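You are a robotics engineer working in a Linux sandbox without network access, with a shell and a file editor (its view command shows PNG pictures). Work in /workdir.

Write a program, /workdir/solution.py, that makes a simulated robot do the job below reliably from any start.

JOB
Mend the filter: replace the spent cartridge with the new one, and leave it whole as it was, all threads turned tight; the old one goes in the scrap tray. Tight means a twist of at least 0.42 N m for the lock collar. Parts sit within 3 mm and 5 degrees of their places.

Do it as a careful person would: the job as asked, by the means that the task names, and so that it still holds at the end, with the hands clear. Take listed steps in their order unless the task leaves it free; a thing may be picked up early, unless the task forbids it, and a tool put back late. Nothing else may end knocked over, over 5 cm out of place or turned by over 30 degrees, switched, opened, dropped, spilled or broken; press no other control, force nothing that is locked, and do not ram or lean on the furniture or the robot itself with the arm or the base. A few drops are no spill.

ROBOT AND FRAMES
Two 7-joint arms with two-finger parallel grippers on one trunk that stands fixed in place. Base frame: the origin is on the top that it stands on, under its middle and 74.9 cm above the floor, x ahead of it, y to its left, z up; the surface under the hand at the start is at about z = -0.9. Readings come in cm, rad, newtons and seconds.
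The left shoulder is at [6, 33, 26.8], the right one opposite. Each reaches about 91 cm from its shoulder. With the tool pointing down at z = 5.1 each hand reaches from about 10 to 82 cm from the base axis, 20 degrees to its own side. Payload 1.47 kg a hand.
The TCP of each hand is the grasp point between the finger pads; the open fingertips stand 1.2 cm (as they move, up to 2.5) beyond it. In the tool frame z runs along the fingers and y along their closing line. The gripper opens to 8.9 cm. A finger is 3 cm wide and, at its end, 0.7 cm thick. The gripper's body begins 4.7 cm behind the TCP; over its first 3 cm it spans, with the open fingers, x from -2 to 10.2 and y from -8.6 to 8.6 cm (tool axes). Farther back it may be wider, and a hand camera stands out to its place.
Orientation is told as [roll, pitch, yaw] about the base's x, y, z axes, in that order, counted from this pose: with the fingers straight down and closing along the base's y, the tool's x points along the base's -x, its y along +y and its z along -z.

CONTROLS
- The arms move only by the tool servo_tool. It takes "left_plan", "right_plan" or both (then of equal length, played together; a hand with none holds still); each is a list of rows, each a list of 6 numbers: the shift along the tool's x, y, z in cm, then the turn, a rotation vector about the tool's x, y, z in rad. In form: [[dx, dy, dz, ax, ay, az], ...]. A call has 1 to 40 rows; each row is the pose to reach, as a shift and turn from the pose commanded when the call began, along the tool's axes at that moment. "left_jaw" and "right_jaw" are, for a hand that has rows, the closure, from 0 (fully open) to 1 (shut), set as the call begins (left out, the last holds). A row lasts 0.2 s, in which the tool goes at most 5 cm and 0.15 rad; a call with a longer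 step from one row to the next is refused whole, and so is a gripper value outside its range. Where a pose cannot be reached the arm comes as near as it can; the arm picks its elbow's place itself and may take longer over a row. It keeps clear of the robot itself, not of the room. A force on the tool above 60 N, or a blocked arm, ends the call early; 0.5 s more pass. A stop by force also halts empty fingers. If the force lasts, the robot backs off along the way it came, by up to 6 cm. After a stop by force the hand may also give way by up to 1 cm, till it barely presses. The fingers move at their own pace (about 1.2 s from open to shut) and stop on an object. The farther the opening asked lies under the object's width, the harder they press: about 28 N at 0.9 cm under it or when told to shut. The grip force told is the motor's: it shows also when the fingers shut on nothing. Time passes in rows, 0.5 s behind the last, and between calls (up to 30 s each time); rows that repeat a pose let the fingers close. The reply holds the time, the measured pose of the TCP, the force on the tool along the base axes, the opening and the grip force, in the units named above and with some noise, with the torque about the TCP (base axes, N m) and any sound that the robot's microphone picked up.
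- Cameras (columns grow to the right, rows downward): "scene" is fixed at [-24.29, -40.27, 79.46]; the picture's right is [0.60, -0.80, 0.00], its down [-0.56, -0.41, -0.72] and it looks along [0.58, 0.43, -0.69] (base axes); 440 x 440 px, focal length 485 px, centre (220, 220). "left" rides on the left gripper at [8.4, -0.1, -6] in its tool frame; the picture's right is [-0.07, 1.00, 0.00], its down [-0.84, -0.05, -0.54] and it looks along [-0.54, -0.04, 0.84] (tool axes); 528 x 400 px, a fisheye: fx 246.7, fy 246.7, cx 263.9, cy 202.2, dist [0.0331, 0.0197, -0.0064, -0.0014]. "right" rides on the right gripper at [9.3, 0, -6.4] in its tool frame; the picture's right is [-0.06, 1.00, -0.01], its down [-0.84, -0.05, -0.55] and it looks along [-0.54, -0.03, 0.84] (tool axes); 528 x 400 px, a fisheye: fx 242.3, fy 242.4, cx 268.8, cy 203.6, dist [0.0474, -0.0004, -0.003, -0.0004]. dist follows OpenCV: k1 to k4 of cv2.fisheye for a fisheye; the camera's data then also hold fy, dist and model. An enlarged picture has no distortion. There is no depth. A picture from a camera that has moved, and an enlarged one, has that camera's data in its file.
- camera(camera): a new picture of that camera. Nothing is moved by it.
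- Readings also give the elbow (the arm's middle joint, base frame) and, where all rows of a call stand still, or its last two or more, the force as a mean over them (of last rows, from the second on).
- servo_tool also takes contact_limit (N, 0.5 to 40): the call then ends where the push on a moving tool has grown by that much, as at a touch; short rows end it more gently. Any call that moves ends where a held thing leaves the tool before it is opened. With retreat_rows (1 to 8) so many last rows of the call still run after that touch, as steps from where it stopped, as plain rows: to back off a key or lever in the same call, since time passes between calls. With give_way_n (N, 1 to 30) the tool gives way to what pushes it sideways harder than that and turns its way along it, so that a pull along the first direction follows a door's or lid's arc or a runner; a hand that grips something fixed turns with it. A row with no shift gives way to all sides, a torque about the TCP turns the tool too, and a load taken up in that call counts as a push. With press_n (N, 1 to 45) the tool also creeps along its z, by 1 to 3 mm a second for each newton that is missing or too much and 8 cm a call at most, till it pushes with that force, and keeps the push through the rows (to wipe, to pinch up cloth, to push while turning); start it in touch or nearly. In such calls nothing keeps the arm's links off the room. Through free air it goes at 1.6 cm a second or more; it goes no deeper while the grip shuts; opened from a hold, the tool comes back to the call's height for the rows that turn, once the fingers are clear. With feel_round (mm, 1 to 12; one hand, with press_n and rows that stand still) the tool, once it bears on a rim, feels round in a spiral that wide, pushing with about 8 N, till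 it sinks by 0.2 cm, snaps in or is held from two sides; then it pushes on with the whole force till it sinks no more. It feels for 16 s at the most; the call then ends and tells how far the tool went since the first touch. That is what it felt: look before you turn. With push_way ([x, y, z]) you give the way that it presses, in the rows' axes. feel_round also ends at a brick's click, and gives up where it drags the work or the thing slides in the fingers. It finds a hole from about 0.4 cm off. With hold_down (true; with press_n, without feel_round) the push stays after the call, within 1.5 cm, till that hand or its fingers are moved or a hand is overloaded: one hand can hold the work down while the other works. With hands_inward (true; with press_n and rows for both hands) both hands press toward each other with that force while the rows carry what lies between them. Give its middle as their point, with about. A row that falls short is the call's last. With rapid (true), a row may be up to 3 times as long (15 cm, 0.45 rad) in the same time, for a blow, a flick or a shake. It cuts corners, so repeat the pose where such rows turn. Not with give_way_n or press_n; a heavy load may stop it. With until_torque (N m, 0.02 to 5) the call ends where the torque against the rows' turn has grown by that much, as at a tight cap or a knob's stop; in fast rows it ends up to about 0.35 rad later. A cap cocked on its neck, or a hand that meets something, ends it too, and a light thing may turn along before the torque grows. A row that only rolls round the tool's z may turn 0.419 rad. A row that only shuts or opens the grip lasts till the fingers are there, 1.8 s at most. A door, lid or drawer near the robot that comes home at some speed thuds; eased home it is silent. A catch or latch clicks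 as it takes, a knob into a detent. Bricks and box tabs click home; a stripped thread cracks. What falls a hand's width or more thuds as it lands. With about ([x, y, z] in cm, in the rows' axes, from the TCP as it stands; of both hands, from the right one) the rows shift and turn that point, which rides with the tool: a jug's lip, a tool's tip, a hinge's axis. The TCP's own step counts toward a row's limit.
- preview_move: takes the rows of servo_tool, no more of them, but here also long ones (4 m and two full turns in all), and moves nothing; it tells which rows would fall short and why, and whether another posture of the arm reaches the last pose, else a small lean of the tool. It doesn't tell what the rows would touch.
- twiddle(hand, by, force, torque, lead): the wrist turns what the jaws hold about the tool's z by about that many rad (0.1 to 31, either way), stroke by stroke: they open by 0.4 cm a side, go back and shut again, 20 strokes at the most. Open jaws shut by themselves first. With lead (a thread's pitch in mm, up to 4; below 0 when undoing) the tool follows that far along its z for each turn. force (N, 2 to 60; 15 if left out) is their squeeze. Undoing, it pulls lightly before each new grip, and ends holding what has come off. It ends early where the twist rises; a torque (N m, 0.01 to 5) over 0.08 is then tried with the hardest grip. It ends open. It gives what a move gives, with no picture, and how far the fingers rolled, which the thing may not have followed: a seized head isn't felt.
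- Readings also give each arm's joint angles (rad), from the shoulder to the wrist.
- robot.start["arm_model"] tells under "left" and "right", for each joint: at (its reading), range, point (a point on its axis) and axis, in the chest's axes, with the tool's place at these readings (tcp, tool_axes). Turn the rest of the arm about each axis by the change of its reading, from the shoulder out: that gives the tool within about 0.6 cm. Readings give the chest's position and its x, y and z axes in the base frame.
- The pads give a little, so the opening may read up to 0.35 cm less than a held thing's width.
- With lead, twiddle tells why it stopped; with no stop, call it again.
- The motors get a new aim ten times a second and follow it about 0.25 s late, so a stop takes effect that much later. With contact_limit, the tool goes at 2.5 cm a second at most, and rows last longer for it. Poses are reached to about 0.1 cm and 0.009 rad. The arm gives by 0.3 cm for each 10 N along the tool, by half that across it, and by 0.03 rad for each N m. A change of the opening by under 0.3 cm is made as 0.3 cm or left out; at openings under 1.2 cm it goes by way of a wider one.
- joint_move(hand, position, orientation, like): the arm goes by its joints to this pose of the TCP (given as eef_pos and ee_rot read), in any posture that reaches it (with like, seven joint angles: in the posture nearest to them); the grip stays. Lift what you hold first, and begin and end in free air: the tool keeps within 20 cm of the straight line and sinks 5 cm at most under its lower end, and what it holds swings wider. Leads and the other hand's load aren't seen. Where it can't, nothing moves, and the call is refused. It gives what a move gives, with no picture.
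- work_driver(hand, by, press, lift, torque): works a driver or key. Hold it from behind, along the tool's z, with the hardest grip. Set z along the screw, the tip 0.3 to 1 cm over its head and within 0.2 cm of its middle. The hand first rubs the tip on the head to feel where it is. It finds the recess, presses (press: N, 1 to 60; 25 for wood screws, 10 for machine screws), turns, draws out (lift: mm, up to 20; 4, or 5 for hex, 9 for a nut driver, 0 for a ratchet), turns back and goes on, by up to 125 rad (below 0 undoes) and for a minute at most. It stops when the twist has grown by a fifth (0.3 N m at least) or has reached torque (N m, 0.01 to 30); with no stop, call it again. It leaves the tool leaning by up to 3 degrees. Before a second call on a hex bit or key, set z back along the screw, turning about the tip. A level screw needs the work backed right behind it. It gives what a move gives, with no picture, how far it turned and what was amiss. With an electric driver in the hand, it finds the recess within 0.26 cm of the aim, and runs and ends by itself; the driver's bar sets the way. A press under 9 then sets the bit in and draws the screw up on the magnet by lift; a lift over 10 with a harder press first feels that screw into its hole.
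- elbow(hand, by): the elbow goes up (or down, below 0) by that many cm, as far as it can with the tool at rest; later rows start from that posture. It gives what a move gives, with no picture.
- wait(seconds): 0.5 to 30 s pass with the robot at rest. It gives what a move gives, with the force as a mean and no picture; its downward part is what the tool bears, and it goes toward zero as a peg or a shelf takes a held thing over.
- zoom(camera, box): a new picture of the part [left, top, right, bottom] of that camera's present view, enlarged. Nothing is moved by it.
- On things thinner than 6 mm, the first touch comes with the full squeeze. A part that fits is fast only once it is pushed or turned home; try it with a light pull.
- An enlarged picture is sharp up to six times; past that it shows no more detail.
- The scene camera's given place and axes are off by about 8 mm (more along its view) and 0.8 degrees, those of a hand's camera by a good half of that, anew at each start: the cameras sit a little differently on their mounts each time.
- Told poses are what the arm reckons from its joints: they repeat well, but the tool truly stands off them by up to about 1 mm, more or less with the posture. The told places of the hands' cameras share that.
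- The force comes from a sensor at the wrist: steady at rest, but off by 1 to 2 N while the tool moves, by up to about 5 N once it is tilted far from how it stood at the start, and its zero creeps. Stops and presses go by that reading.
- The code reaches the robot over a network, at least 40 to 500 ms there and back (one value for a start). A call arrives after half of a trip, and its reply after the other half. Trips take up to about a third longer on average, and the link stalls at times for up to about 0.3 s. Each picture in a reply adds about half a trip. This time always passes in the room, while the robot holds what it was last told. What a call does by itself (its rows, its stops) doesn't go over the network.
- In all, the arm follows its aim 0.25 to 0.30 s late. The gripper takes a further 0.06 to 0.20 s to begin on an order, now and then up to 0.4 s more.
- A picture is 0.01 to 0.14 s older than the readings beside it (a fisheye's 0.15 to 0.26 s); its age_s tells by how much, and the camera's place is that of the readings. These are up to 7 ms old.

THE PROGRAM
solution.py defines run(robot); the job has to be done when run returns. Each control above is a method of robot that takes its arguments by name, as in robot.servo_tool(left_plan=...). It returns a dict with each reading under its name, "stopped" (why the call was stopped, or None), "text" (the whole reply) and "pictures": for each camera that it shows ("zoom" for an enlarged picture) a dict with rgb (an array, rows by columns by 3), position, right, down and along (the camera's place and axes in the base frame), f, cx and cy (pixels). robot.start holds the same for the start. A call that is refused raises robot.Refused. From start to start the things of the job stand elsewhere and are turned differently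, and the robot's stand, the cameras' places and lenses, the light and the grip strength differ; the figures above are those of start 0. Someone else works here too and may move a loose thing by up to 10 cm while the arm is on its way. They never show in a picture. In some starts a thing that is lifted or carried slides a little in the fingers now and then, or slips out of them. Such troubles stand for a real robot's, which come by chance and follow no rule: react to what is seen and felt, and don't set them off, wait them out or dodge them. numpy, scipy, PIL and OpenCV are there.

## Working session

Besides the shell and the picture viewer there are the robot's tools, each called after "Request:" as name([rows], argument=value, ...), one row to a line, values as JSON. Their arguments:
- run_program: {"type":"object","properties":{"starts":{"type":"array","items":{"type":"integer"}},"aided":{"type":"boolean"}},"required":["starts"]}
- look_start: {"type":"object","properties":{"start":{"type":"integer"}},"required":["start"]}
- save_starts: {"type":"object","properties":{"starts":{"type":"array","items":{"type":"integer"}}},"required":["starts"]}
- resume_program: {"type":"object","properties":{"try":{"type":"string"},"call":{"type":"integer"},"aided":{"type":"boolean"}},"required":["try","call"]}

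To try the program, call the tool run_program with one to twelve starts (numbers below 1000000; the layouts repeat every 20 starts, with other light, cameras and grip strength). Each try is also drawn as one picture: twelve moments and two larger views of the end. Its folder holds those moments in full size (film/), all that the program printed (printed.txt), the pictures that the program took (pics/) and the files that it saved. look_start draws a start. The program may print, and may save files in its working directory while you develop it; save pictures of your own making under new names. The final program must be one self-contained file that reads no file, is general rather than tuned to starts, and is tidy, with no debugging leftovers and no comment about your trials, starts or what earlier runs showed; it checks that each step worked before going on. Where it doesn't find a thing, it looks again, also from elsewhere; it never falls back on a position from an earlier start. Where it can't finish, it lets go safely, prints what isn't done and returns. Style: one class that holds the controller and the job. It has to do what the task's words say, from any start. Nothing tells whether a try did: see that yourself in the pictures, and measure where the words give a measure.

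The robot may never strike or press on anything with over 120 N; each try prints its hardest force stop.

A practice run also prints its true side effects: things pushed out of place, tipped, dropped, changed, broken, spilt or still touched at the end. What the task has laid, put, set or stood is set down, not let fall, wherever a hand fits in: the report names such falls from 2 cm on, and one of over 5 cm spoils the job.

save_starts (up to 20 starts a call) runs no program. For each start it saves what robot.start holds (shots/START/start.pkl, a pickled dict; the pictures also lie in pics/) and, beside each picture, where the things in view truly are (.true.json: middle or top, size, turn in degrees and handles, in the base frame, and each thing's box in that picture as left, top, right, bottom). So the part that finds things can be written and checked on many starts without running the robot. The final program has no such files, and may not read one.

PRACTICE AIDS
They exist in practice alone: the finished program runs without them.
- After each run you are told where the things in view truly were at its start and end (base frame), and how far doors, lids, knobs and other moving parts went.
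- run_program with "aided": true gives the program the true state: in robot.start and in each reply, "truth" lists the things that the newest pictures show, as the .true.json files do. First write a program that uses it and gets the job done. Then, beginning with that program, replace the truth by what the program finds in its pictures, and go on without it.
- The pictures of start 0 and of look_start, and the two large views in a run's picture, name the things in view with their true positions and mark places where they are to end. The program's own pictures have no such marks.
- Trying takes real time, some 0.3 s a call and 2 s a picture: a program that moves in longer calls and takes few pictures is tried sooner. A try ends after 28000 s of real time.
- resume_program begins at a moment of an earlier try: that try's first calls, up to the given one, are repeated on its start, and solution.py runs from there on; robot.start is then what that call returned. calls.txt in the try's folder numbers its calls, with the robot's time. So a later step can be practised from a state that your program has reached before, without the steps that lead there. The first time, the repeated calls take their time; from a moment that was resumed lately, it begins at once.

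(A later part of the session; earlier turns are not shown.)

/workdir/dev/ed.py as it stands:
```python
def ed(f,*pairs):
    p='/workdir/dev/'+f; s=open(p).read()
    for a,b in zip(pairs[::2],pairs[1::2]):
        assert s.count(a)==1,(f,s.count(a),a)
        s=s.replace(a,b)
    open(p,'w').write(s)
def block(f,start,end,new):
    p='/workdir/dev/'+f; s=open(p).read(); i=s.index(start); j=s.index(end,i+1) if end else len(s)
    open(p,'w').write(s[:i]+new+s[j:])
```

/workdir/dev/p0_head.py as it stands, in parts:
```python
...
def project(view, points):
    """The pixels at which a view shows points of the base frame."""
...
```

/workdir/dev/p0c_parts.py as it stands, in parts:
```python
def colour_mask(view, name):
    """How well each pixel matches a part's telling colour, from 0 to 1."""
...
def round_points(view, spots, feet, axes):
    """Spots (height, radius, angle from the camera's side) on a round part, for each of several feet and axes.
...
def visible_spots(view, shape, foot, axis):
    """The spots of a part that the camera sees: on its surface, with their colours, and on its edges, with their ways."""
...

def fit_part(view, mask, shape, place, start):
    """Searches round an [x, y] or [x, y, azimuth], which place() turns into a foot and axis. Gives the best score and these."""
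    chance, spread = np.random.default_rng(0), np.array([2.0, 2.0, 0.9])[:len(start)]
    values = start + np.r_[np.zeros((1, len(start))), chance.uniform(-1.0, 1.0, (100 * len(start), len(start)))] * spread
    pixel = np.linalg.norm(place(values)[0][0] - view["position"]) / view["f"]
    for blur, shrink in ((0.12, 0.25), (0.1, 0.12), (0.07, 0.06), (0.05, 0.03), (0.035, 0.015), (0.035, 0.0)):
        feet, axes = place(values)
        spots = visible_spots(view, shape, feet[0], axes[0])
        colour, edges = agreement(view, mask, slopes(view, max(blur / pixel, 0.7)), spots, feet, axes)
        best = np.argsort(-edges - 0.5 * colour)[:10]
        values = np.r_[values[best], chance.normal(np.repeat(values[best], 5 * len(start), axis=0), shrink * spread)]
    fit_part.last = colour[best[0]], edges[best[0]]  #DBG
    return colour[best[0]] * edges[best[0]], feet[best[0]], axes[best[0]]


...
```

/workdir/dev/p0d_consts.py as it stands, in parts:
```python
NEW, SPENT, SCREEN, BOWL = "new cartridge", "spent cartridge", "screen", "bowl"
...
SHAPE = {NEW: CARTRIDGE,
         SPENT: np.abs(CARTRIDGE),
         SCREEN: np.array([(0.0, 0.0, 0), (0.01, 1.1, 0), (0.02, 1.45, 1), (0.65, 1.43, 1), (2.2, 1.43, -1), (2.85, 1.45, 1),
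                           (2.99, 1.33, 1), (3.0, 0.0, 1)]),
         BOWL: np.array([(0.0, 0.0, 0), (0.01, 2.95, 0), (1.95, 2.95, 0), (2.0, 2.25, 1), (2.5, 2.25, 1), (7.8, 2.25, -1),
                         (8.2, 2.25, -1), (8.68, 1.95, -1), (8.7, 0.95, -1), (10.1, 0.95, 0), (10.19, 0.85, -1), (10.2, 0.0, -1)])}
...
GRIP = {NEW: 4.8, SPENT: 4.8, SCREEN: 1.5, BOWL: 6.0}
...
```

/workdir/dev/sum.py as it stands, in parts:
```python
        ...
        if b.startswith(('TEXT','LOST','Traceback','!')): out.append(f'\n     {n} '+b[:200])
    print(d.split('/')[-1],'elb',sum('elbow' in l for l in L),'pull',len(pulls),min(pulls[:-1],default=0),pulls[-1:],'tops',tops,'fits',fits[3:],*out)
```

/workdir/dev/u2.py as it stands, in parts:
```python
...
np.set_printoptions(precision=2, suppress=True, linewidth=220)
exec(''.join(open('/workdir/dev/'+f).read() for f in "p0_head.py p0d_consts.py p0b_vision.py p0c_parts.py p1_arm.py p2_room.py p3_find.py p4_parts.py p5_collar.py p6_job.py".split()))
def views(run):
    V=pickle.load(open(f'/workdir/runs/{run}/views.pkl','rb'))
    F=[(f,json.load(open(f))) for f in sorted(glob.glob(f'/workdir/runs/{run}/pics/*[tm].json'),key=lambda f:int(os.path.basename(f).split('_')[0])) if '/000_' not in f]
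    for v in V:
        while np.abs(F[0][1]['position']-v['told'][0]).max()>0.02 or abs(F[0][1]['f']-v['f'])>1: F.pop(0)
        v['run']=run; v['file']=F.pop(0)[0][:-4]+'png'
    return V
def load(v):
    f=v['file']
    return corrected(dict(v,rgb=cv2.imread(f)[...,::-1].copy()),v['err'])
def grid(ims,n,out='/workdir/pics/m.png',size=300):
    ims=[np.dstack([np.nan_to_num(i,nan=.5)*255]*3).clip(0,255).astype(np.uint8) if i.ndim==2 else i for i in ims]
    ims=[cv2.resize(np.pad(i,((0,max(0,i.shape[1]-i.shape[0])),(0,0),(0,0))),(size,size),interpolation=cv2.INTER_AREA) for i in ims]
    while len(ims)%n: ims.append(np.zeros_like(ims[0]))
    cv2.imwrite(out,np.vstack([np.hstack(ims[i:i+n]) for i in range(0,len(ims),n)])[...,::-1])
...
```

Request:
run_program(starts=[42,53,55,60,61,63,64,65,66,67,69,71], aided=true)

```text
start 42: the program ran to its end; ended at 649 s after 351 calls; force stops 0; side effects: none; picture: runs/021_start42/film.png
truly, at the start (base frame, cm): new cartridge middle [26.8, -25.0, 3.3], turned 132.0 degrees; filter bowl middle [22.9, -4.0, 8.7], turned -85.0 degrees; lock collar middle [22.9, -4.0, 3.9], turned -85.0 degrees; scrap top [12.7, 6.8, -0.4], turned -87.0 degrees; leaflet middle [53.4, -10.4, 12.3], turned -103.0 degrees
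truly, at the end (base frame, cm): new cartridge middle [22.9, -4.0, 7.0], turned 128.0 degrees; filter bowl middle [22.9, -4.0, 8.7], turned -83.0 degrees; lock collar middle [22.9, -4.0, 3.9], turned -30.0 degrees; spent cartridge middle [12.8, 7.0, 3.7], turned -81.0 degrees; scrap top [12.7, 6.8, -0.4], turned -87.0 degrees; leaflet middle [53.4, -10.4, 12.3], turned -103.0 degrees; scrap tray middle [12.7, 6.8, 0.7], turned -87.0 degrees

start 53: the program ran to its end; ended at 608 s after 308 calls; force stops 1, the hardest at 60 N; side effects: none; picture: runs/021_start53/film.png
truly, at the start (base frame, cm): new cartridge middle [30.1, -14.1, 3.8], turned -160.0 degrees; filter bowl middle [31.4, 1.4, 9.5], turned -95.0 degrees; lock collar middle [31.4, 1.4, 4.5], turned -95.0 degrees; scrap top [31.6, 24.2, 0.0], turned -84.0 degrees; scrap tray middle [31.6, 24.2, 1.0], turned -84.0 degrees; leaflet middle [66.9, 7.2, 12.2], turned -88.0 degrees
truly, at the end (base frame, cm): new cartridge middle [31.4, 1.4, 7.7], turned -162.0 degrees; filter bowl middle [31.4, 1.4, 9.5], turned -107.0 degrees; lock collar middle [31.4, 1.4, 4.5], turned -51.0 degrees; spent cartridge middle [31.9, 24.3, 4.2], turned -93.0 degrees; scrap top [31.6, 24.2, 0.0], turned -84.0 degrees; leaflet middle [66.9, 7.2, 12.2], turned -88.0 degrees; scrap tray middle [31.6, 24.2, 1.0], turned -84.0 degrees

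start 55: the program ran to its end; ended at 607 s after 336 calls; force stops 0; side effects: none; picture: runs/021_start55/film.png
truly, at the start (base frame, cm): new cartridge middle [29.5, -17.9, 3.9], turned -71.0 degrees; filter bowl middle [26.9, -9.7, 9.7], turned -75.0 degrees; lock collar middle [26.9, -9.7, 4.6], turned -75.0 degrees; scrap top [19.5, 12.0, -0.1], turned -81.0 degrees; leaflet middle [56.3, -3.0, 13.4], turned -65.0 degrees; scrap tray middle [19.5, 12.0, 1.0], turned -81.0 degrees
truly, at the end (base frame, cm): new cartridge middle [26.9, -9.7, 7.8], turned -109.0 degrees; filter bowl middle [26.9, -9.7, 9.7], turned -75.0 degrees; lock collar middle [26.9, -9.7, 4.6], turned -44.0 degrees; spent cartridge middle [19.4, 12.1, 4.2], turned -59.0 degrees; scrap top [19.5, 12.0, -0.1], turned -81.0 degrees; leaflet middle [56.3, -3.0, 13.4], turned -65.0 degrees; scrap tray middle [19.5, 12.0, 1.0], turned -81.0 degrees

start 60: the program ran to its end; ended at 682 s after 347 calls; force stops 0; side effects: none; picture: runs/021_start60/film.png
truly, at the start (base frame, cm): new cartridge middle [22.2, -19.1, 3.7], turned -70.0 degrees; filter bowl middle [20.7, -5.0, 9.7], turned -104.0 degrees; lock collar middle [20.7, -5.0, 4.4], turned -104.0 degrees; scrap top [37.8, 16.5, -0.5], turned -76.0 degrees; leaflet middle [46.2, -24.3, 12.6], turned -115.0 degrees; scrap tray middle [37.8, 16.5, 0.6], turned -76.0 degrees
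truly, at the end (base frame, cm): new cartridge middle [20.7, -4.9, 7.8], turned -78.0 degrees; filter bowl middle [20.7, -4.9, 9.7], turned -109.0 degrees; lock collar middle [20.7, -5.0, 4.4], turned -32.0 degrees; spent cartridge middle [38.0, 16.6, 4.0], turned -100.0 degrees; scrap top [37.8, 16.5, -0.5], turned -76.0 degrees; leaflet middle [46.2, -24.3, 12.6], turned -115.0 degrees; scrap tray middle [37.8, 16.5, 0.6], turned -76.0 degrees

start 61: the program ran to its end; ended at 712 s after 408 calls; force stops 0; side effects: none; picture: runs/021_start61/film.png
truly, at the start (base frame, cm): new cartridge middle [25.8, -5.4, 3.7], turned 171.0 degrees; filter bowl middle [24.1, 2.9, 9.2], turned -84.0 degrees; lock collar middle [24.1, 2.9, 4.3], turned -84.0 degrees; scrap top [25.6, 22.2, 0.0], turned -104.0 degrees; leaflet middle [50.4, 3.7, 12.6], turned -97.0 degrees; scrap tray middle [25.6, 22.2, 1.1], turned -104.0 degrees
truly, at the end (base frame, cm): new cartridge middle [24.2, 2.9, 7.4], turned 26.0 degrees; filter bowl middle [24.2, 2.9, 9.2], turned -84.0 degrees; lock collar middle [24.1, 2.9, 4.3], turned -73.0 degrees; spent cartridge middle [25.6, 22.2, 4.1], turned -85.0 degrees; scrap top [25.6, 22.2, 0.0], turned -104.0 degrees; leaflet middle [50.4, 3.7, 12.6], turned -97.0 degrees; scrap tray middle [25.6, 22.2, 1.1], turned -104.0 degrees

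start 63: the program ran to its end; ended at 697 s after 311 calls; force stops 0; side effects: none; picture: runs/021_start63/film.png
truly, at the start (base frame, cm): new cartridge middle [34.9, -2.4, 4.1], turned 44.0 degrees; filter bowl middle [35.4, -11.5, 10.2], turned -80.0 degrees; lock collar middle [35.4, -11.5, 4.8], turned -80.0 degrees; scrap top [26.8, 11.4, -0.1], turned -106.0 degrees; scrap tray middle [26.8, 11.4, 1.0], turned -106.0 degrees; leaflet middle [66.2, -5.9, 12.9], turned -63.0 degrees
truly, at the end (base frame, cm): new cartridge middle [35.3, -11.4, 8.3], turned 41.0 degrees; filter bowl middle [35.4, -11.4, 10.2], turned -79.0 degrees; lock collar middle [35.4, -11.5, 4.8], turned -19.0 degrees; spent cartridge middle [26.9, 11.5, 4.5], turned -77.0 degrees; scrap top [26.9, 11.5, -0.1], turned -106.0 degrees; leaflet middle [66.2, -5.9, 12.9], turned -63.0 degrees; scrap tray middle [26.9, 11.5, 1.0], turned -106.0 degrees

start 64: the program ran to its end; ended at 724 s after 428 calls; force stops 0; side effects: none; picture: runs/021_start64/film.png
truly, at the start (base frame, cm): new cartridge middle [30.1, -12.3, 4.1], turned 24.0 degrees; filter bowl middle [28.6, -1.1, 10.2], turned -98.0 degrees; lock collar middle [28.6, -1.1, 4.8], turned -98.0 degrees; scrap top [27.3, 19.9, 0.0], turned -55.0 degrees; leaflet middle [49.2, -15.4, 13.2], turned -110.0 degrees; scrap tray middle [27.3, 19.9, 1.0], turned -55.0 degrees
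truly, at the end (base frame, cm): new cartridge middle [28.7, -1.1, 8.2], turned 18.0 degrees; filter bowl middle [28.6, -1.0, 10.2], turned -89.0 degrees; lock collar middle [28.6, -1.1, 4.8], turned -62.0 degrees; scrap top [27.3, 19.9, 0.0], turned -55.0 degrees; leaflet middle [49.2, -15.4, 13.2], turned -110.0 degrees; scrap tray middle [27.3, 19.9, 1.0], turned -55.0 degrees

start 65: the program ran to its end; ended at 668 s after 363 calls; force stops 0; side effects: none; picture: runs/021_start65/film.png
truly, at the start (base frame, cm): new cartridge middle [43.8, -22.7, 4.2], turned 73.0 degrees; filter bowl middle [28.1, 0.6, 10.1], turned -76.0 degrees; lock collar middle [28.1, 0.6, 4.9], turned -76.0 degrees; scrap top [31.9, 15.5, 0.1], turned -79.0 degrees; leaflet middle [58.3, 6.5, 14.1], turned -63.0 degrees; scrap tray middle [31.9, 15.5, 1.2], turned -79.0 degrees
truly, at the end (base frame, cm): new cartridge middle [28.1, 0.6, 8.2], turned 72.0 degrees; filter bowl middle [28.1, 0.6, 10.1], turned -77.0 degrees; lock collar middle [28.1, 0.6, 4.9], turned -80.0 degrees; spent cartridge middle [32.2, 15.5, 4.5], turned -80.0 degrees; scrap top [31.9, 15.5, 0.1], turned -79.0 degrees; scrap tray middle [31.9, 15.5, 1.2], turned -79.0 degrees; leaflet middle [58.3, 6.5, 14.1], turned -63.0 degrees

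start 66: the program ran to its end; ended at 620 s after 337 calls; force stops 0; side effects: none; picture: runs/021_start66/film.png
truly, at the start (base frame, cm): new cartridge middle [19.1, -5.2, 3.2], turned -146.0 degrees; filter bowl middle [29.4, 10.0, 8.8], turned -87.0 degrees; lock collar middle [29.4, 10.0, 3.9], turned -87.0 degrees; scrap top [29.0, 32.7, -0.6], turned -85.0 degrees; leaflet middle [59.6, 11.6, 12.0], turned -76.0 degrees; scrap tray middle [29.0, 32.7, 0.6], turned -85.0 degrees
truly, at the end (base frame, cm): new cartridge middle [29.4, 10.0, 7.0], turned -149.0 degrees; filter bowl middle [29.4, 10.0, 8.8], turned -87.0 degrees; lock collar middle [29.4, 10.0, 3.9], turned -73.0 degrees; spent cartridge middle [29.1, 32.7, 3.6], turned -86.0 degrees; scrap top [29.0, 32.7, -0.6], turned -85.0 degrees; leaflet middle [59.6, 11.6, 12.0], turned -76.0 degrees; scrap tray middle [29.0, 32.7, 0.6], turned -85.0 degrees

start 67: the program ran to its end; ended at 737 s after 417 calls; force stops 0; side effects: none; picture: runs/021_start67/film.png
truly, at the start (base frame, cm): new cartridge middle [28.4, -0.7, 3.4], turned 67.0 degrees; filter bowl middle [20.7, 5.5, 9.0], turned -92.0 degrees; lock collar middle [20.7, 5.5, 4.1], turned -92.0 degrees; scrap top [26.1, 22.4, -0.3], turned -52.0 degrees; leaflet middle [49.2, -5.8, 11.5], turned -88.0 degrees; scrap tray middle [26.1, 22.4, 0.8], turned -52.0 degrees
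truly, at the end (base frame, cm): new cartridge middle [20.7, 5.4, 7.2], turned 62.0 degrees; filter bowl middle [20.7, 5.5, 9.0], turned -92.0 degrees; lock collar middle [20.7, 5.5, 4.1], turned -86.0 degrees; spent cartridge middle [26.2, 22.4, 3.8], turned -91.0 degrees; scrap top [26.1, 22.4, -0.3], turned -52.0 degrees; leaflet middle [49.2, -5.8, 11.5], turned -88.0 degrees; scrap tray middle [26.1, 22.4, 0.8], turned -52.0 degrees

start 69: the program ran to its end; ended at 739 s after 369 calls; force stops 0; side effects: none; picture: runs/021_start69/film.png
truly, at the start (base frame, cm): new cartridge middle [33.3, -17.9, 3.9], turned -5.0 degrees; filter bowl middle [30.8, -8.4, 10.1], turned -94.0 degrees; lock collar middle [30.8, -8.4, 4.7], turned -94.0 degrees; scrap top [28.9, 8.7, -0.3], turned -70.0 degrees; leaflet middle [56.9, -20.2, 12.8], turned -96.0 degrees; scrap tray middle [28.9, 8.7, 0.7], turned -70.0 degrees
truly, at the end (base frame, cm): new cartridge middle [30.7, -8.4, 8.1], turned 37.0 degrees; filter bowl middle [30.7, -8.4, 10.1], turned -94.0 degrees; lock collar middle [30.8, -8.4, 4.7], turned -94.0 degrees; spent cartridge middle [29.1, 8.7, 4.3], turned -95.0 degrees; scrap top [28.9, 8.7, -0.3], turned -70.0 degrees; leaflet middle [56.9, -20.2, 12.8], turned -96.0 degrees; scrap tray middle [28.9, 8.7, 0.7], turned -70.0 degrees

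start 71: the program ran to its end; ended at 694 s after 336 calls; force stops 0; side effects: none; picture: runs/021_start71/film.png
truly, at the start (base frame, cm): new cartridge middle [39.1, -3.8, 4.5], turned -116.0 degrees; filter bowl middle [29.2, 8.4, 10.5], turned -83.0 degrees; lock collar middle [29.2, 8.4, 5.2], turned -83.0 degrees; scrap top [27.2, 33.2, 0.3], turned -82.0 degrees; leaflet middle [56.4, 15.4, 12.9], turned -84.0 degrees; scrap tray middle [27.2, 33.2, 1.4], turned -82.0 degrees
truly, at the end (base frame, cm): new cartridge middle [29.2, 8.4, 8.6], turned -46.0 degrees; filter bowl middle [29.2, 8.4, 10.5], turned -82.0 degrees; lock collar middle [29.2, 8.4, 5.2], turned -36.0 degrees; spent cartridge middle [27.4, 33.2, 4.8], turned -81.0 degrees; scrap top [27.2, 33.2, 0.3], turned -82.0 degrees; leaflet middle [56.4, 15.4, 12.9], turned -84.0 degrees; scrap tray middle [27.2, 33.2, 1.4], turned -82.0 degrees
```

```bash
cd /workdir && sed -i "s/'fits',fits\[3:\]/'fits',fits/" dev/sum.py && python3 dev/sum.py 021 | cut -c1-330; awk '/== 4/,/== 3 /' runs/021_start53/log.txt | tail -14 | cut -c1-330
```

```text
021_start42 elb 8 pull 14 10.9 [1.1] tops [0.07, 0.02, -0.0, -0.02] fits [-1.0, -1.0, 0.18, 0.36, 0.3, 0.37, 0.42, 0.39] sweep [-78.  14.] sweep [-78.  20.] tight 21.74 0.83 
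021_start53 elb 1 pull 12 8.1 [0.1] tops [0.19, 0.02, 0.04, 0.02] fits [0.13, 0.25, 0.36, 0.23, 0.35, 0.2] sweep [-72.  25.] 
     180 short [31.4   1.42 17.67  0.04 -0.01] [31.1   1.01 16.21  0.04  0.  ] None 
     222 short [31.37  1.47 11.01  0.04  0.  ] [31.44  1.47 13.27  0.04  0.  ] stopped in row 27 (right hand): the force on the tool passed its limit at 60 N (the readings are from after the stop); the commanded pose is now the measured on 
     223 lowered REL [0.16, -0.02, -0.01, 3.0] sweep [-101.   -4.] tight 19.18 0.82 
021_start55 elb 8 pull 11 13.7 [1.1] tops [-0.01, -0.03, -0.0, -0.0] fits [-1.0, -1.0, 0.15, 0.3, 0.31, 0.34, 0.38, 0.36, 0.41] sweep [-84.  14.] sweep [-84.  14.] tight 18.16 1.0 
021_start60 elb 5 pull 18 10.9 [1.0] tops [0.79, 0.01, 0.03, -0.0] fits [0.16, 0.26, 0.37, 0.35, 0.4, 0.34] sweep [-35.  34.] sweep [-70.  28.] tight 20.64 0.88 
021_start61 elb 4 pull 20 7.6 [-0.2] tops [-0.04, 0.02, 0.02, 0.02] fits [-1.0, 0.15, 0.36, 0.36, 0.3, 0.31, 0.37, 0.25] sweep [-91. -46.] sweep [-91. -46.] tight 15.68 0.87 
021_start63 elb 5 pull 11 6.7 [-1.6] tops [-0.44, -0.02, -0.01, -0.03] fits [-1.0, 0.21, 0.36, 0.31, 0.41, 0.33, 0.26] sweep [-107.  -15.] sweep [-107.   -9.] tight 17.06 1.07 
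021_start64 elb 4 pull 21 8.6 [0.0] tops [0.76, -0.01, 0.01, 0.0] fits [-1.0, 0.1, 0.35, 0.33, 0.41, 0.37, 0.4, 0.42, 0.41] sweep [20. 66.] 
     204 carried REL [-0.14, 0.1, 0.53, 0.0] 
     207 carry REL [-0.13, 0.11, 0.54, 0.0] 
     209 carried REL [-0.07, 0.11, 0.47, 0.0] 
     212 lowered REL [-0.11, 0.12, 0.49, 0.0] 
     227 carry REL [-0.05, 0.05, 0.87, 0.0] 
     229 carried REL [-0.07, 0.05, 0.93, 1.0] 
     232 lowered REL [-0.06, 0.03, 0.9, 1.0] 
     238 short [28.59 -0.92 16.07  0.81  0.01] [27.76 -1.78 13.65  0.81  0.05] None 
     239 carry REL [0.26, 0.12, 0.68, 15.0] 
     241 carried REL [0.3, 0.11, 0.65, 18.0] 
     244 lowered REL [0.27, 0.16, 0.66, 18.0] 
     246 ! MOVED new cartridge [36.4, 9.7, 4.4] [37.9, 11.5, 4.1] 0 hand [36.12  9.63  7.33] sweep [20. 66.] tight 16.16 0.92 
021_start65 elb 5 pull 16 9.6 [0.4] tops [-0.11, 0.01, 0.0, -0.03] fits [-1.0, 0.18, 0.39, 0.32, 0.21, 0.37, 0.23] sweep [-98. -24.] sweep [-98. -12.] tight 20.92 0.88 
021_start66 elb 2 pull 13 7.3 [0.6] tops [-0.02, 0.02, 0.02, 0.01] fits [0.25, 0.34, 0.36, 0.26, 0.44, 0.31] sweep [-93.   4.] 
     185 short [29.27 10.   16.8   0.17 -0.01] [29.02  9.42 15.31  0.17  0.01] None sweep [-93.   4.] tight 21.96 0.82 
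021_start67 elb 8 pull 23 12.8 [0.2] tops [0.26, 0.0, 0.03, 0.01] fits [-1.0, 0.19, 0.4, 0.33, 0.33, 0.25, 0.21, 0.21] sweep [-86. -34.] sweep [-86.  12.] tight 20.78 0.9 
021_start69 elb 5 pull 14 8.1 [0.2] tops [0.17, 0.03, 0.03, 0.01] fits [-1.0, 0.13, 0.34, 0.31, 0.41, 0.23, 0.4, 0.28] sweep [-93. -12.] sweep [-93. -12.] tight 19.66 1.13 
021_start71 elb 2 pull 12 6.1 [-0.1] tops [-0.1, -0.01, -0.01, 0.02] fits [0.03, 0.15, 0.34, 0.35, 0.24, 0.4, 0.22] 
     37 short [15.72 14.4   9.68  0.17  0.  ] [15.94 14.3  25.7   0.15 -0.  ] None sweep [-94.   3.] sweep [-94.   3.] tight 19.62 0.88 
[171 327]    carried [31.41  1.42 13.24] F [ 0.1  0.2 -0.7] gap 3.51 25.1 REL (array([-0.02,  0.03, -0.05]), 0)
[173 332]       T new cartridge [31.4, 1.5, 8.5] tilt 0 [4.3, 12.8]
[173 332]   short [31.37  1.47  6.88  0.04  0.  ] [31.39  1.48 10.7   0.04 -0.  ] stopped in row 12 (right hand): TOUCH
[174 332]    lowered [31.39  1.48 10.7 ] F [0.  0.3 0.4] gap 3.51 25.0 REL (array([-0.01, -0.02,  0.01]), 0)
[174 332]   left 0.82
[176 338]   pressed [ 0.   -0.01  0.81  0.   -0.01] [-0.5 -0.5  5.9]
[177 342]       T new cartridge [31.4, 1.4, 7.7] tilt 0 [3.5, 11.9]
[177 342]   short [31.37  1.46 10.69  0.04 -0.01] [31.4   1.42  9.81  0.04 -0.01] None
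[177 342]   pressed [ 0.03 -0.05 -0.07  0.   -0.01] [-0.5  0.2 24. ]
[178 342]    seated [31.4   1.42  9.81] F [-0.5  0.2 24. ] gap 3.51 25.4 REL (array([-0.03,  0.02, -0.08]), 0)
[180 347]   short [31.4   1.42 17.67  0.04 -0.01] [31.1   1.01 16.21  0.04  0.  ] None
[184 354]   short [31.38  1.47 11.39  0.04  0.  ] [31.42  1.51 14.41  0.03  0.  ] stopped in row 13 (right hand): TOUCH
[185 355]   top 0.02
[185 355] == 3 put the screen back call 184
```

```bash
cd /workdir && awk '/== 2/,/== 1 /' runs/021_start53/log.txt | tail -22 | cut -c1-300; sed -n '/^\[3[0-9] /p;/^\[4[0-8] /p' runs/021_start71/log.txt | cut -c1-200; awk '/== 4/,/== 3 /' runs/021_start64/log.txt | grep -v "  T " | cut -c1-200 | head -24
```

```text
[209 393] == 2 put the bowl back call 208
[211 397]   fit bowl 45 0.2 [17.82 -4.6  -0.41] [-0.    0.    0.97]
[215 404]    gripped [17.82 -4.56  7.19] F [0.1 0.1 0. ] gap 4.24 22.2 REL (array([-0.02,  0.03,  0.01]), 0)
[216 407]       T filter bowl [17.8, -4.6, 7.0] tilt 0 [2.1, 11.9]
[216 407]       T lock collar [17.8, -4.6, 2.0] tilt 0 [1.1, 3.0]
[218 408]    carry [17.83 -4.61  9.66] F [ 0.   0.2 -0.8] gap 4.24 23.1 REL (array([-0.03, -0.02, -0.02]), 0)
[219 412]       T filter bowl [31.4, 1.4, 19.7] tilt 1 [14.7, 24.6]
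[219 412]       T lock collar [31.4, 1.5, 14.7] tilt 1 [13.7, 15.7]
[220 412]    carried [31.43  1.42 22.36] F [-0.1  0.3 -0.7] gap 4.24 22.7 REL (array([-0.02,  0.03, -0.02]), 1)
[222 419]       T filter bowl [31.6, 1.5, 10.6] tilt 3 [5.5, 15.7]
[222 419]       T lock collar [31.3, 1.4, 5.6] tilt 3 [4.4, 6.8]
[222 419]   short [31.37  1.47 11.01  0.04  0.  ] [31.44  1.47 13.27  0.04  0.  ] stopped in row 27 (right hand): the force on the tool passed its limit at 60 N (the readings are from after the stop); the commanded pose is now the measured one
[223 419]    lowered [31.44  1.47 13.27] F [ 0.5  0.  -0.8] gap 4.31 23.5 REL (array([ 0.16, -0.02, -0.01]), 3)
[223 419]   left 1.06
[225 425]       T filter bowl [31.5, 1.4, 9.6] tilt 1 [4.6, 14.5]
[225 425]       T lock collar [31.4, 1.4, 5.4] tilt 0 [4.4, 6.4]
[225 425]   short [31.44  1.47 13.27  0.04  0.  ] [31.32  1.45 12.26  0.04 -0.01] None
[225 425]   pressed [-0.05 -0.02  0.05  0.   -0.01] [0.  0.4 4.1]
[226 425]    seated [31.32  1.45 12.26] F [0.  0.4 4.1] gap 4.31 23.8 REL (array([ 0.16,  0.07, -0.02]), 1)
[232 436]   short [31.38  1.47 13.9   0.04  0.  ] [31.35  1.33 16.92  0.04  0.01] stopped in row 12 (right hand): TOUCH
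[233 438]   top 0.02
[233 438] == 1 screw the lock collar tight call 232
[33 58]    gripped [39.03 -3.79  6.68] F [ 0.1 -0.5  0.7] gap 3.72 24.6 REL (array([ 0.04,  0.03, -0.05]), 0)
[34 61]       T new cartridge [39.1, -3.7, 6.9] tilt 0 [2.4, 11.4]
[36 62]    carry [39.06 -3.71  9.11] F [ 0.1 -0.1 -0.1] gap 3.72 25.1 REL (array([ 0.05, -0.04, -0.02]), 0)
[37 67]       T new cartridge [16.0, 14.3, 23.5] tilt 0 [19.0, 28.0]
[37 67]   short [15.72 14.4   9.68  0.17  0.  ] [15.94 14.3  25.7   0.15 -0.  ] None
[38 67]    carried [15.94 14.3  25.7 ] F [ 0.1 -0.6 -0.7] gap 3.72 24.9 REL (array([0.1 , 0.  , 0.07]), 0)
[40 69]    carry [15.98 14.26 25.67] F [ 0.  -0.2 -1. ] gap 3.72 24.5 REL (array([0.05, 0.06, 0.04]), 0)
[41 73]       T new cartridge [15.8, 14.4, 7.5] tilt 0 [2.9, 12.0]
[42 73]    carried [15.79 14.4   9.67] F [-0.2 -0.3 -0.4] gap 3.72 24.1 REL (array([ 0.06,  0.01, -0.06]), 0)
[44 78]       T new cartridge [15.8, 14.5, 4.5] tilt 0 [-0.1, 9.0]
[44 78]   short [15.72 14.4   3.68  0.17  0.  ] [15.75 14.48  6.67  0.17  0.  ] stopped in row 16 (right hand): TOUCH
[45 78]    lowered [15.75 14.48  6.67] F [-0.1  0.1  0.5] gap 3.72 24.5 REL (array([ 0.1 , -0.01, -0.06]), 0)
[45 78]   left -0.01
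[218 353] == 4 put the new cartridge in call 217
[220 358]   fit new cartridge 32 0.41 [ 30.03 -12.2   -0.46] [0.   0.   1.03]
[224 364]    gripped [ 30.08 -12.21   6.34] F [ 0.1 -1.  -0.4] gap 3.8 25.5 REL (array([-0.03,  0.08, -0.02]), 0)
[227 368]    carry [ 30.   -12.22   8.73] F [ 0.  -0.6 -1.2] gap 3.8 25.2 REL (array([-0.05,  0.05,  0.87]), 0)
[229 371]    carried [28.54 -0.88 14.09] F [ 0.4 -1.1 -1.6] gap 3.8 26.0 REL (array([-0.07,  0.05,  0.93]), 1)
[231 375]   short [28.59 -0.92  7.46  0.81  0.01] [28.65 -0.9  11.46  0.8   0.01] stopped in row 12 (right hand): TOUCH
[232 375]    lowered [28.65 -0.9  11.46] F [ 0.2 -0.7 -0.3] gap 3.8 25.1 REL (array([-0.06,  0.03,  0.9 ]), 1)
[232 375]   left 1.0
[234 380]   pressed [ 0.05 -0.    0.99 -0.   -0.  ] [-0.3 -1.4  4.9]
[235 385]   pressed [ 0.07 -0.06  0.94 -0.   -0.01] [ 1.6 -2.2 24.7]
[236 402]   pressed [-0.08 -0.04  0.97 -0.07  0.  ] [ 5.8 -1.7  6.7]
[237 406]   pressed [ 0.08 -0.1   0.79 -0.07  0.03] [ 2.6  1.4 40. ]
[238 409]   short [28.59 -0.92 16.07  0.81  0.01] [27.76 -1.78 13.65  0.81  0.05] None
[239 409]    carry [27.76 -1.78 13.65] F [ 0.1 -0.7 -1.6] gap 3.8 25.7 REL (array([0.26, 0.12, 0.68]), 15)
[241 412]    carried [36.04  9.6   9.32] F [ 0.1 -0.7 -1.4] gap 3.8 26.2 REL (array([0.3 , 0.11, 0.65]), 18)
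[243 415]   short [36.09  9.58  3.34  0.81  0.01] [36.13  9.63  7.33  0.81  0.01] stopped in row 10 (right hand): TOUCH
[244 415]    lowered [36.13  9.63  7.33] F [ 0.3 -0.7 -0.5] gap 3.8 25.7 REL (array([0.27, 0.16, 0.66]), 18)
[244 415]   left 0.99
[246 417] ! MOVED new cartridge [36.4, 9.7, 4.4] [37.9, 11.5, 4.1] 0 hand [36.12  9.63  7.33]
[250 421]   fit new cartridge 41 0.37 [37.83 11.55 -0.46] [ 0.   -0.    1.03]
[252 424]   fit new cartridge 42 0.4 [37.8  11.54 -0.46] [ 0.   -0.    1.03]
[256 431]    gripped [37.75 11.5   6.22] F [ 0.  -0.3 -0.2] gap 3.8 25.7 REL (array([-0.02,  0.14, -0.02]), 0)
[259 434]    carry [37.8  11.51  8.76] F [-0.1 -0.7 -1.6] gap 3.8 25.5 REL (array([-0.04,  0.1 , -0.08]), 0)
[261 438]    carried [28.56 -1.04 13.94] F [ 0.2 -0.8 -1.1] gap 3.8 25.6 REL (array([-0.  ,  0.04, -0.1 ]), 0)
```

```bash
cd /workdir && cat > /tmp/e.py <<'EOF'
exec(open('/workdir/dev/ed.py').read())
ed('p0c_parts.py','''def fit_part(view, mask, shape, place, start):
    """Searches round an [x, y] or [x, y, azimuth], which place() turns into a foot and axis. Gives the best score and these."""
    chance, spread = np.random.default_rng(0), np.array([2.0, 2.0, 0.9])[:len(start)]
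''','''def fit_part(view, mask, shape, place, start, spread=(2.0, 2.0, 0.9)):
    """Searches the values, round a start, that place() turns into feet and axes. Gives the best score, foot and axis."""
    chance, spread = np.random.default_rng(0), np.array(spread[:len(start)])
''')
EOF
python3 /tmp/e.py; cat > dev/t8.py <<'E'
exec(open('/workdir/dev/u2.py').read())
from multiprocessing import Pool
TN = {NEW: "new cartridge", SPENT: "spent cartridge", SCREEN: "sediment screen", BOWL: "filter bowl"}
def draw(w,name,f,a):
    im=w['rgb'].copy(); e=visible_spots(w,SHAPE[name],f,a)[1]
    for p in project(w,round_points(w,e,f[None],a[None])[0]): cv2.circle(im,tuple(p.round().astype(int)),2,(255,0,0),-1)
    return im
def job(run):
    out=[]
    for i,v in enumerate(views(run)):
        name=v['held']
        if not name or TN[name] not in v['T']: continue
        w=load(v); place,axes=v['tool']; hold=np.array(v['hold']); s=v['plate'][4]; t=v['T'][TN[name]]
        if v.get('model')=='fisheye' or t['foot_top_z'][0]<1.5: continue
        pivot=hold[0]+GRIP[name]*hold[1]
        def slid(values):
            ways=Rotation.from_rotvec(values[:,2:]*[0,1,0]).apply(hold[1])
            feet=pivot+values[:,:2]@[[1,0,0],[0,0,1]]-GRIP[name]*ways
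            return place+feet@axes.T, ways@axes.T
        q,f,a=fit_part(w,colour_mask(w,name),SHAPE[name],slid,np.zeros(3),(0.5,1.2,0.2))
        c=f+a*SHAPE[name][-1,0]/2
        out.append((run,i,name,q,((c-t['centre'])@axes)[[0,2]],np.degrees(np.arccos(min(1,a[2]/s))),t['tilt'],((f-place)@axes-hold[0])[[0,2]],t['foot_top_z'][0],cv2.resize(draw(w,name,f,a),(300,300))))
    return out
R=sum(Pool(8).map(job,[os.path.basename(d) for d in sorted(glob.glob('/workdir/runs/'+sys.argv[1]))]),[])
ims=[]
for name in SHAPE:
    r=[x for x in R if x[2]==name]; E=np.array([[x[3],*x[4],x[5]-x[6],*x[7]] for x in r])
    print(name,len(r),'\n',np.percentile(E,[0,10,50,90,100],axis=0).T)
    r.sort(key=lambda x:-np.abs(x[4]).max())
    for x in r[:3]+r[-1:]: print('  ',x[0],x[1],np.r_[x[3],x[4],x[5],x[6],x[7],x[8]]); ims.append(x[-1])
grid(ims,4)
E
nproc; time python3 dev/t8.py '021*'
```

```text
2
new cartridge 63 
 [[ 0.2   0.23  0.31  0.38  0.41]
 [-0.79 -0.72 -0.52 -0.12 -0.05]
 [ 0.05  0.12  0.7   0.9   1.07]
 [-0.32  0.29  2.35  3.7   4.96]
 [-0.53 -0.45 -0.31 -0.09  1.48]
 [ 0.02  0.05  0.69  0.85  1.13]]
   021_start60 35 [ 0.28 -0.61  1.07  3.21  0.   -0.39  0.96  4.1 ]
   021_start65 37 [ 0.21 -0.75  1.05  4.96  0.   -0.43  0.98  3.8 ]
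   021_start60 33 [ 0.29 -0.52  0.95  2.39  0.   -0.43  0.83  1.6 ]
   021_start61 14 [ 0.4  -0.12  0.09  0.42  0.   -0.08  0.06  2.  ]
spent cartridge 60 
 [[ 0.05  0.19  0.3   0.39  0.45]
 [-0.7  -0.56 -0.21 -0.07  0.11]
 [-0.21  0.08  0.2   0.79  0.93]
 [-0.76 -0.65  1.01  5.68 10.23]
 [-1.35 -0.33 -0.16  0.04  0.1 ]
 [-0.05  0.04  0.17  0.76  0.86]]
   021_start55 29 [ 0.22 -0.44  0.93  7.75  0.    0.05  0.86  3.5 ]
   021_start53 22 [ 0.22 -0.7   0.87  3.25  1.   -0.45  0.82  6.8 ]
   021_start53 21 [ 0.2  -0.69  0.85  4.44  0.   -0.34  0.83  3.5 ]
   021_start61 33 [ 0.21 -0.05  0.06  0.24  1.   -0.09  0.    4.4 ]
screen 84 
 [[ 0.1   0.2   0.28  0.35  0.39]
 [-0.63 -0.31 -0.11  0.01  0.04]
 [-0.04  0.04  0.2   0.5   0.86]
 [-0.67  0.16  0.63  1.68  3.67]
 [-0.57 -0.36 -0.12 -0.02  0.11]
 [-0.03  0.01  0.17  0.43  0.76]]
   021_start60 18 [ 0.27 -0.42  0.86  3.67  0.   -0.3   0.75  2.1 ]
   021_start60 40 [ 0.24 -0.47  0.85  2.69  0.   -0.47  0.71  1.6 ]
   021_start60 16 [ 0.24 -0.43  0.84  2.34  0.   -0.4   0.76  9.6 ]
   021_start63 44 [ 0.29  0.02 -0.01  0.86  0.   -0.08  0.17 10.1 ]
bowl 84 
 [[ 0.09  0.13  0.17  0.25  0.3 ]
 [-0.67 -0.43 -0.15 -0.    0.09]
 [-0.02  0.29  1.22  1.72  1.92]
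 [-0.75  0.44  1.97  5.02  8.03]
 [-0.65 -0.24  0.01  0.16  0.39]
 [-0.12  0.24  1.17  1.65  1.83]]
   021_start60 12 [ 0.21 -0.27  1.92  2.39  0.   -0.09  1.81 15.3 ]
   021_start69 55 [ 0.15 -0.43  1.87  5.73  0.    0.12  1.77 15.9 ]
   021_start69 19 [ 0.16 -0.47  1.82  7.18  0.    0.25  1.76 15.9 ]
   021_start61 56 [ 0.16  0.    0.02  0.72  0.    0.18 -0.07  4.4 ]
real	0m24.468s
user	0m42.614s
sys	0m4.972s
```

View /workdir/pics/m.png

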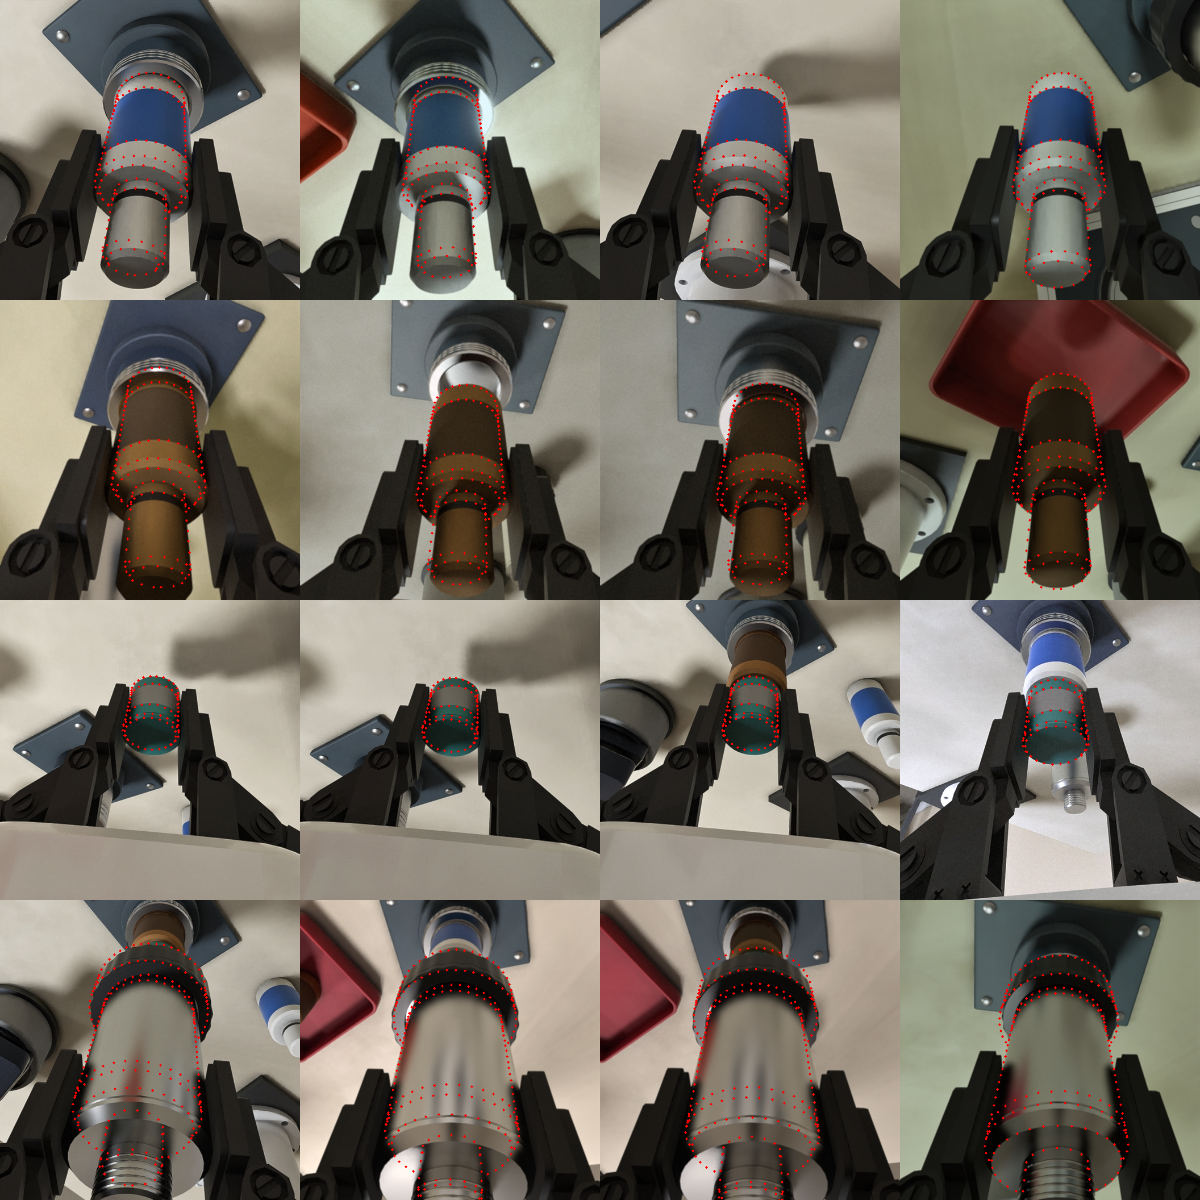

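```bash
cd /workdir && python3 - <<'EOF'
exec(open('/workdir/dev/ed.py').read())
ed('t8.py','values[:,2:]*[0,1,0]','values[:,3:]*[0,1,0]','values[:,:2]@[[1,0,0],[0,0,1]]','values[:,:3]','np.zeros(3),(0.5,1.2,0.2)','np.zeros(4),(0.5,0.3,1.2,0.15)',
'def draw(','''SHAPE[BOWL]=SHAPE[BOWL].copy(); SHAPE[BOWL][:5,0]-=1.1
def draw(''',"t['foot_top_z'][0]<1.5","t['foot_top_z'][0]<1.5 or (name!=SCREEN and 3.0<t['foot_top_z'][0]<5.8 and np.linalg.norm(t['centre'][:2]-v['plate'][:2])<2)",'Pool(8)','Pool(2)')
EOF
time python3 dev/t8.py '021*'
```

```text
new cartridge 39 
 [[ 0.27  0.31  0.35  0.41  0.43]
 [-0.72 -0.59 -0.13 -0.01  0.06]
 [-0.07  0.06  0.14  0.72  0.87]
 [-0.31  0.19  0.54  2.83  3.44]
 [-0.41 -0.33 -0.13 -0.07 -0.03]
 [-0.05  0.01  0.08  0.67  1.06]]
   021_start66 33 [ 0.35 -0.7   0.87  2.82  0.   -0.39  0.7   1.6 ]
   021_start69 41 [ 0.36 -0.58  0.8   3.22  0.   -0.34  0.66  7.3 ]
   021_start71 41 [ 0.32 -0.66  0.78  2.89  0.   -0.4   0.81  2.3 ]
   021_start69 14 [ 0.42  0.04  0.02  0.54  0.   -0.03 -0.05  1.8 ]
spent cartridge 50 
 [[ 0.06  0.21  0.37  0.44  0.48]
 [-0.44 -0.19 -0.09 -0.    0.1 ]
 [-0.21 -0.04  0.13  0.25  0.58]
 [-0.79 -0.62  0.33  0.91  2.08]
 [-0.22 -0.19 -0.08 -0.    0.08]
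 [-0.11 -0.02  0.09  0.23  0.64]]
   021_start53 22 [ 0.41 -0.44  0.58  3.08  1.   -0.2   0.54  6.8 ]
   021_start60 26 [ 0.3  -0.01  0.34  0.32  0.   -0.08  0.2   3.9 ]
   021_start53 23 [ 0.41 -0.19  0.3   2.65  1.   -0.06  0.28  8.8 ]
   021_start69 29 [ 0.35 -0.06  0.04  0.76  0.   -0.09  0.01  7.2 ]
screen 84 
 [[ 0.19  0.25  0.35  0.39  0.42]
 [-0.24 -0.12 -0.04  0.08  0.18]
 [-0.03  0.02  0.12  0.26  0.37]
 [-0.73  0.14  0.55  1.44  3.44]
 [-0.24 -0.16 -0.06  0.08  0.16]
 [-0.07 -0.    0.11  0.2   0.27]]
   021_start60 41 [ 0.38  0.02  0.37  1.38  0.   -0.19  0.24 14.3 ]
   021_start60 40 [ 0.37 -0.04  0.31  1.28  0.   -0.15  0.16  1.6 ]
   021_start60 42 [ 0.37  0.07  0.3   0.19  0.   -0.11  0.19  9.6 ]
   021_start63 44 [ 0.3   0.    0.02  0.43  0.   -0.09  0.2  10.1 ]
bowl 49 
 [[ 0.13  0.15  0.2   0.29  0.31]
 [-0.9  -0.32 -0.01  0.11  0.17]
 [-0.16 -0.06  0.05  0.8   1.75]
 [-0.74  0.09  0.47  1.28  2.58]
 [-0.79 -0.37  0.06  0.15  0.19]
 [-0.12 -0.07 -0.    0.8   1.73]]
   021_start69 19 [ 0.2  -0.72  1.75  1.28  0.   -0.79  1.73 15.9 ]
   021_start69 54 [ 0.17 -0.8   1.71  0.99  0.   -0.67  1.58  1.8 ]
   021_start61 55 [ 0.2  -0.9   1.53  1.3   0.   -0.67  1.41 14.3 ]
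   021_start53 13 [ 0.15 -0.   -0.02  0.12  0.   -0.07  0.02  2.6 ]
real	0m18.265s
user	0m33.308s
sys	0m2.382s
```

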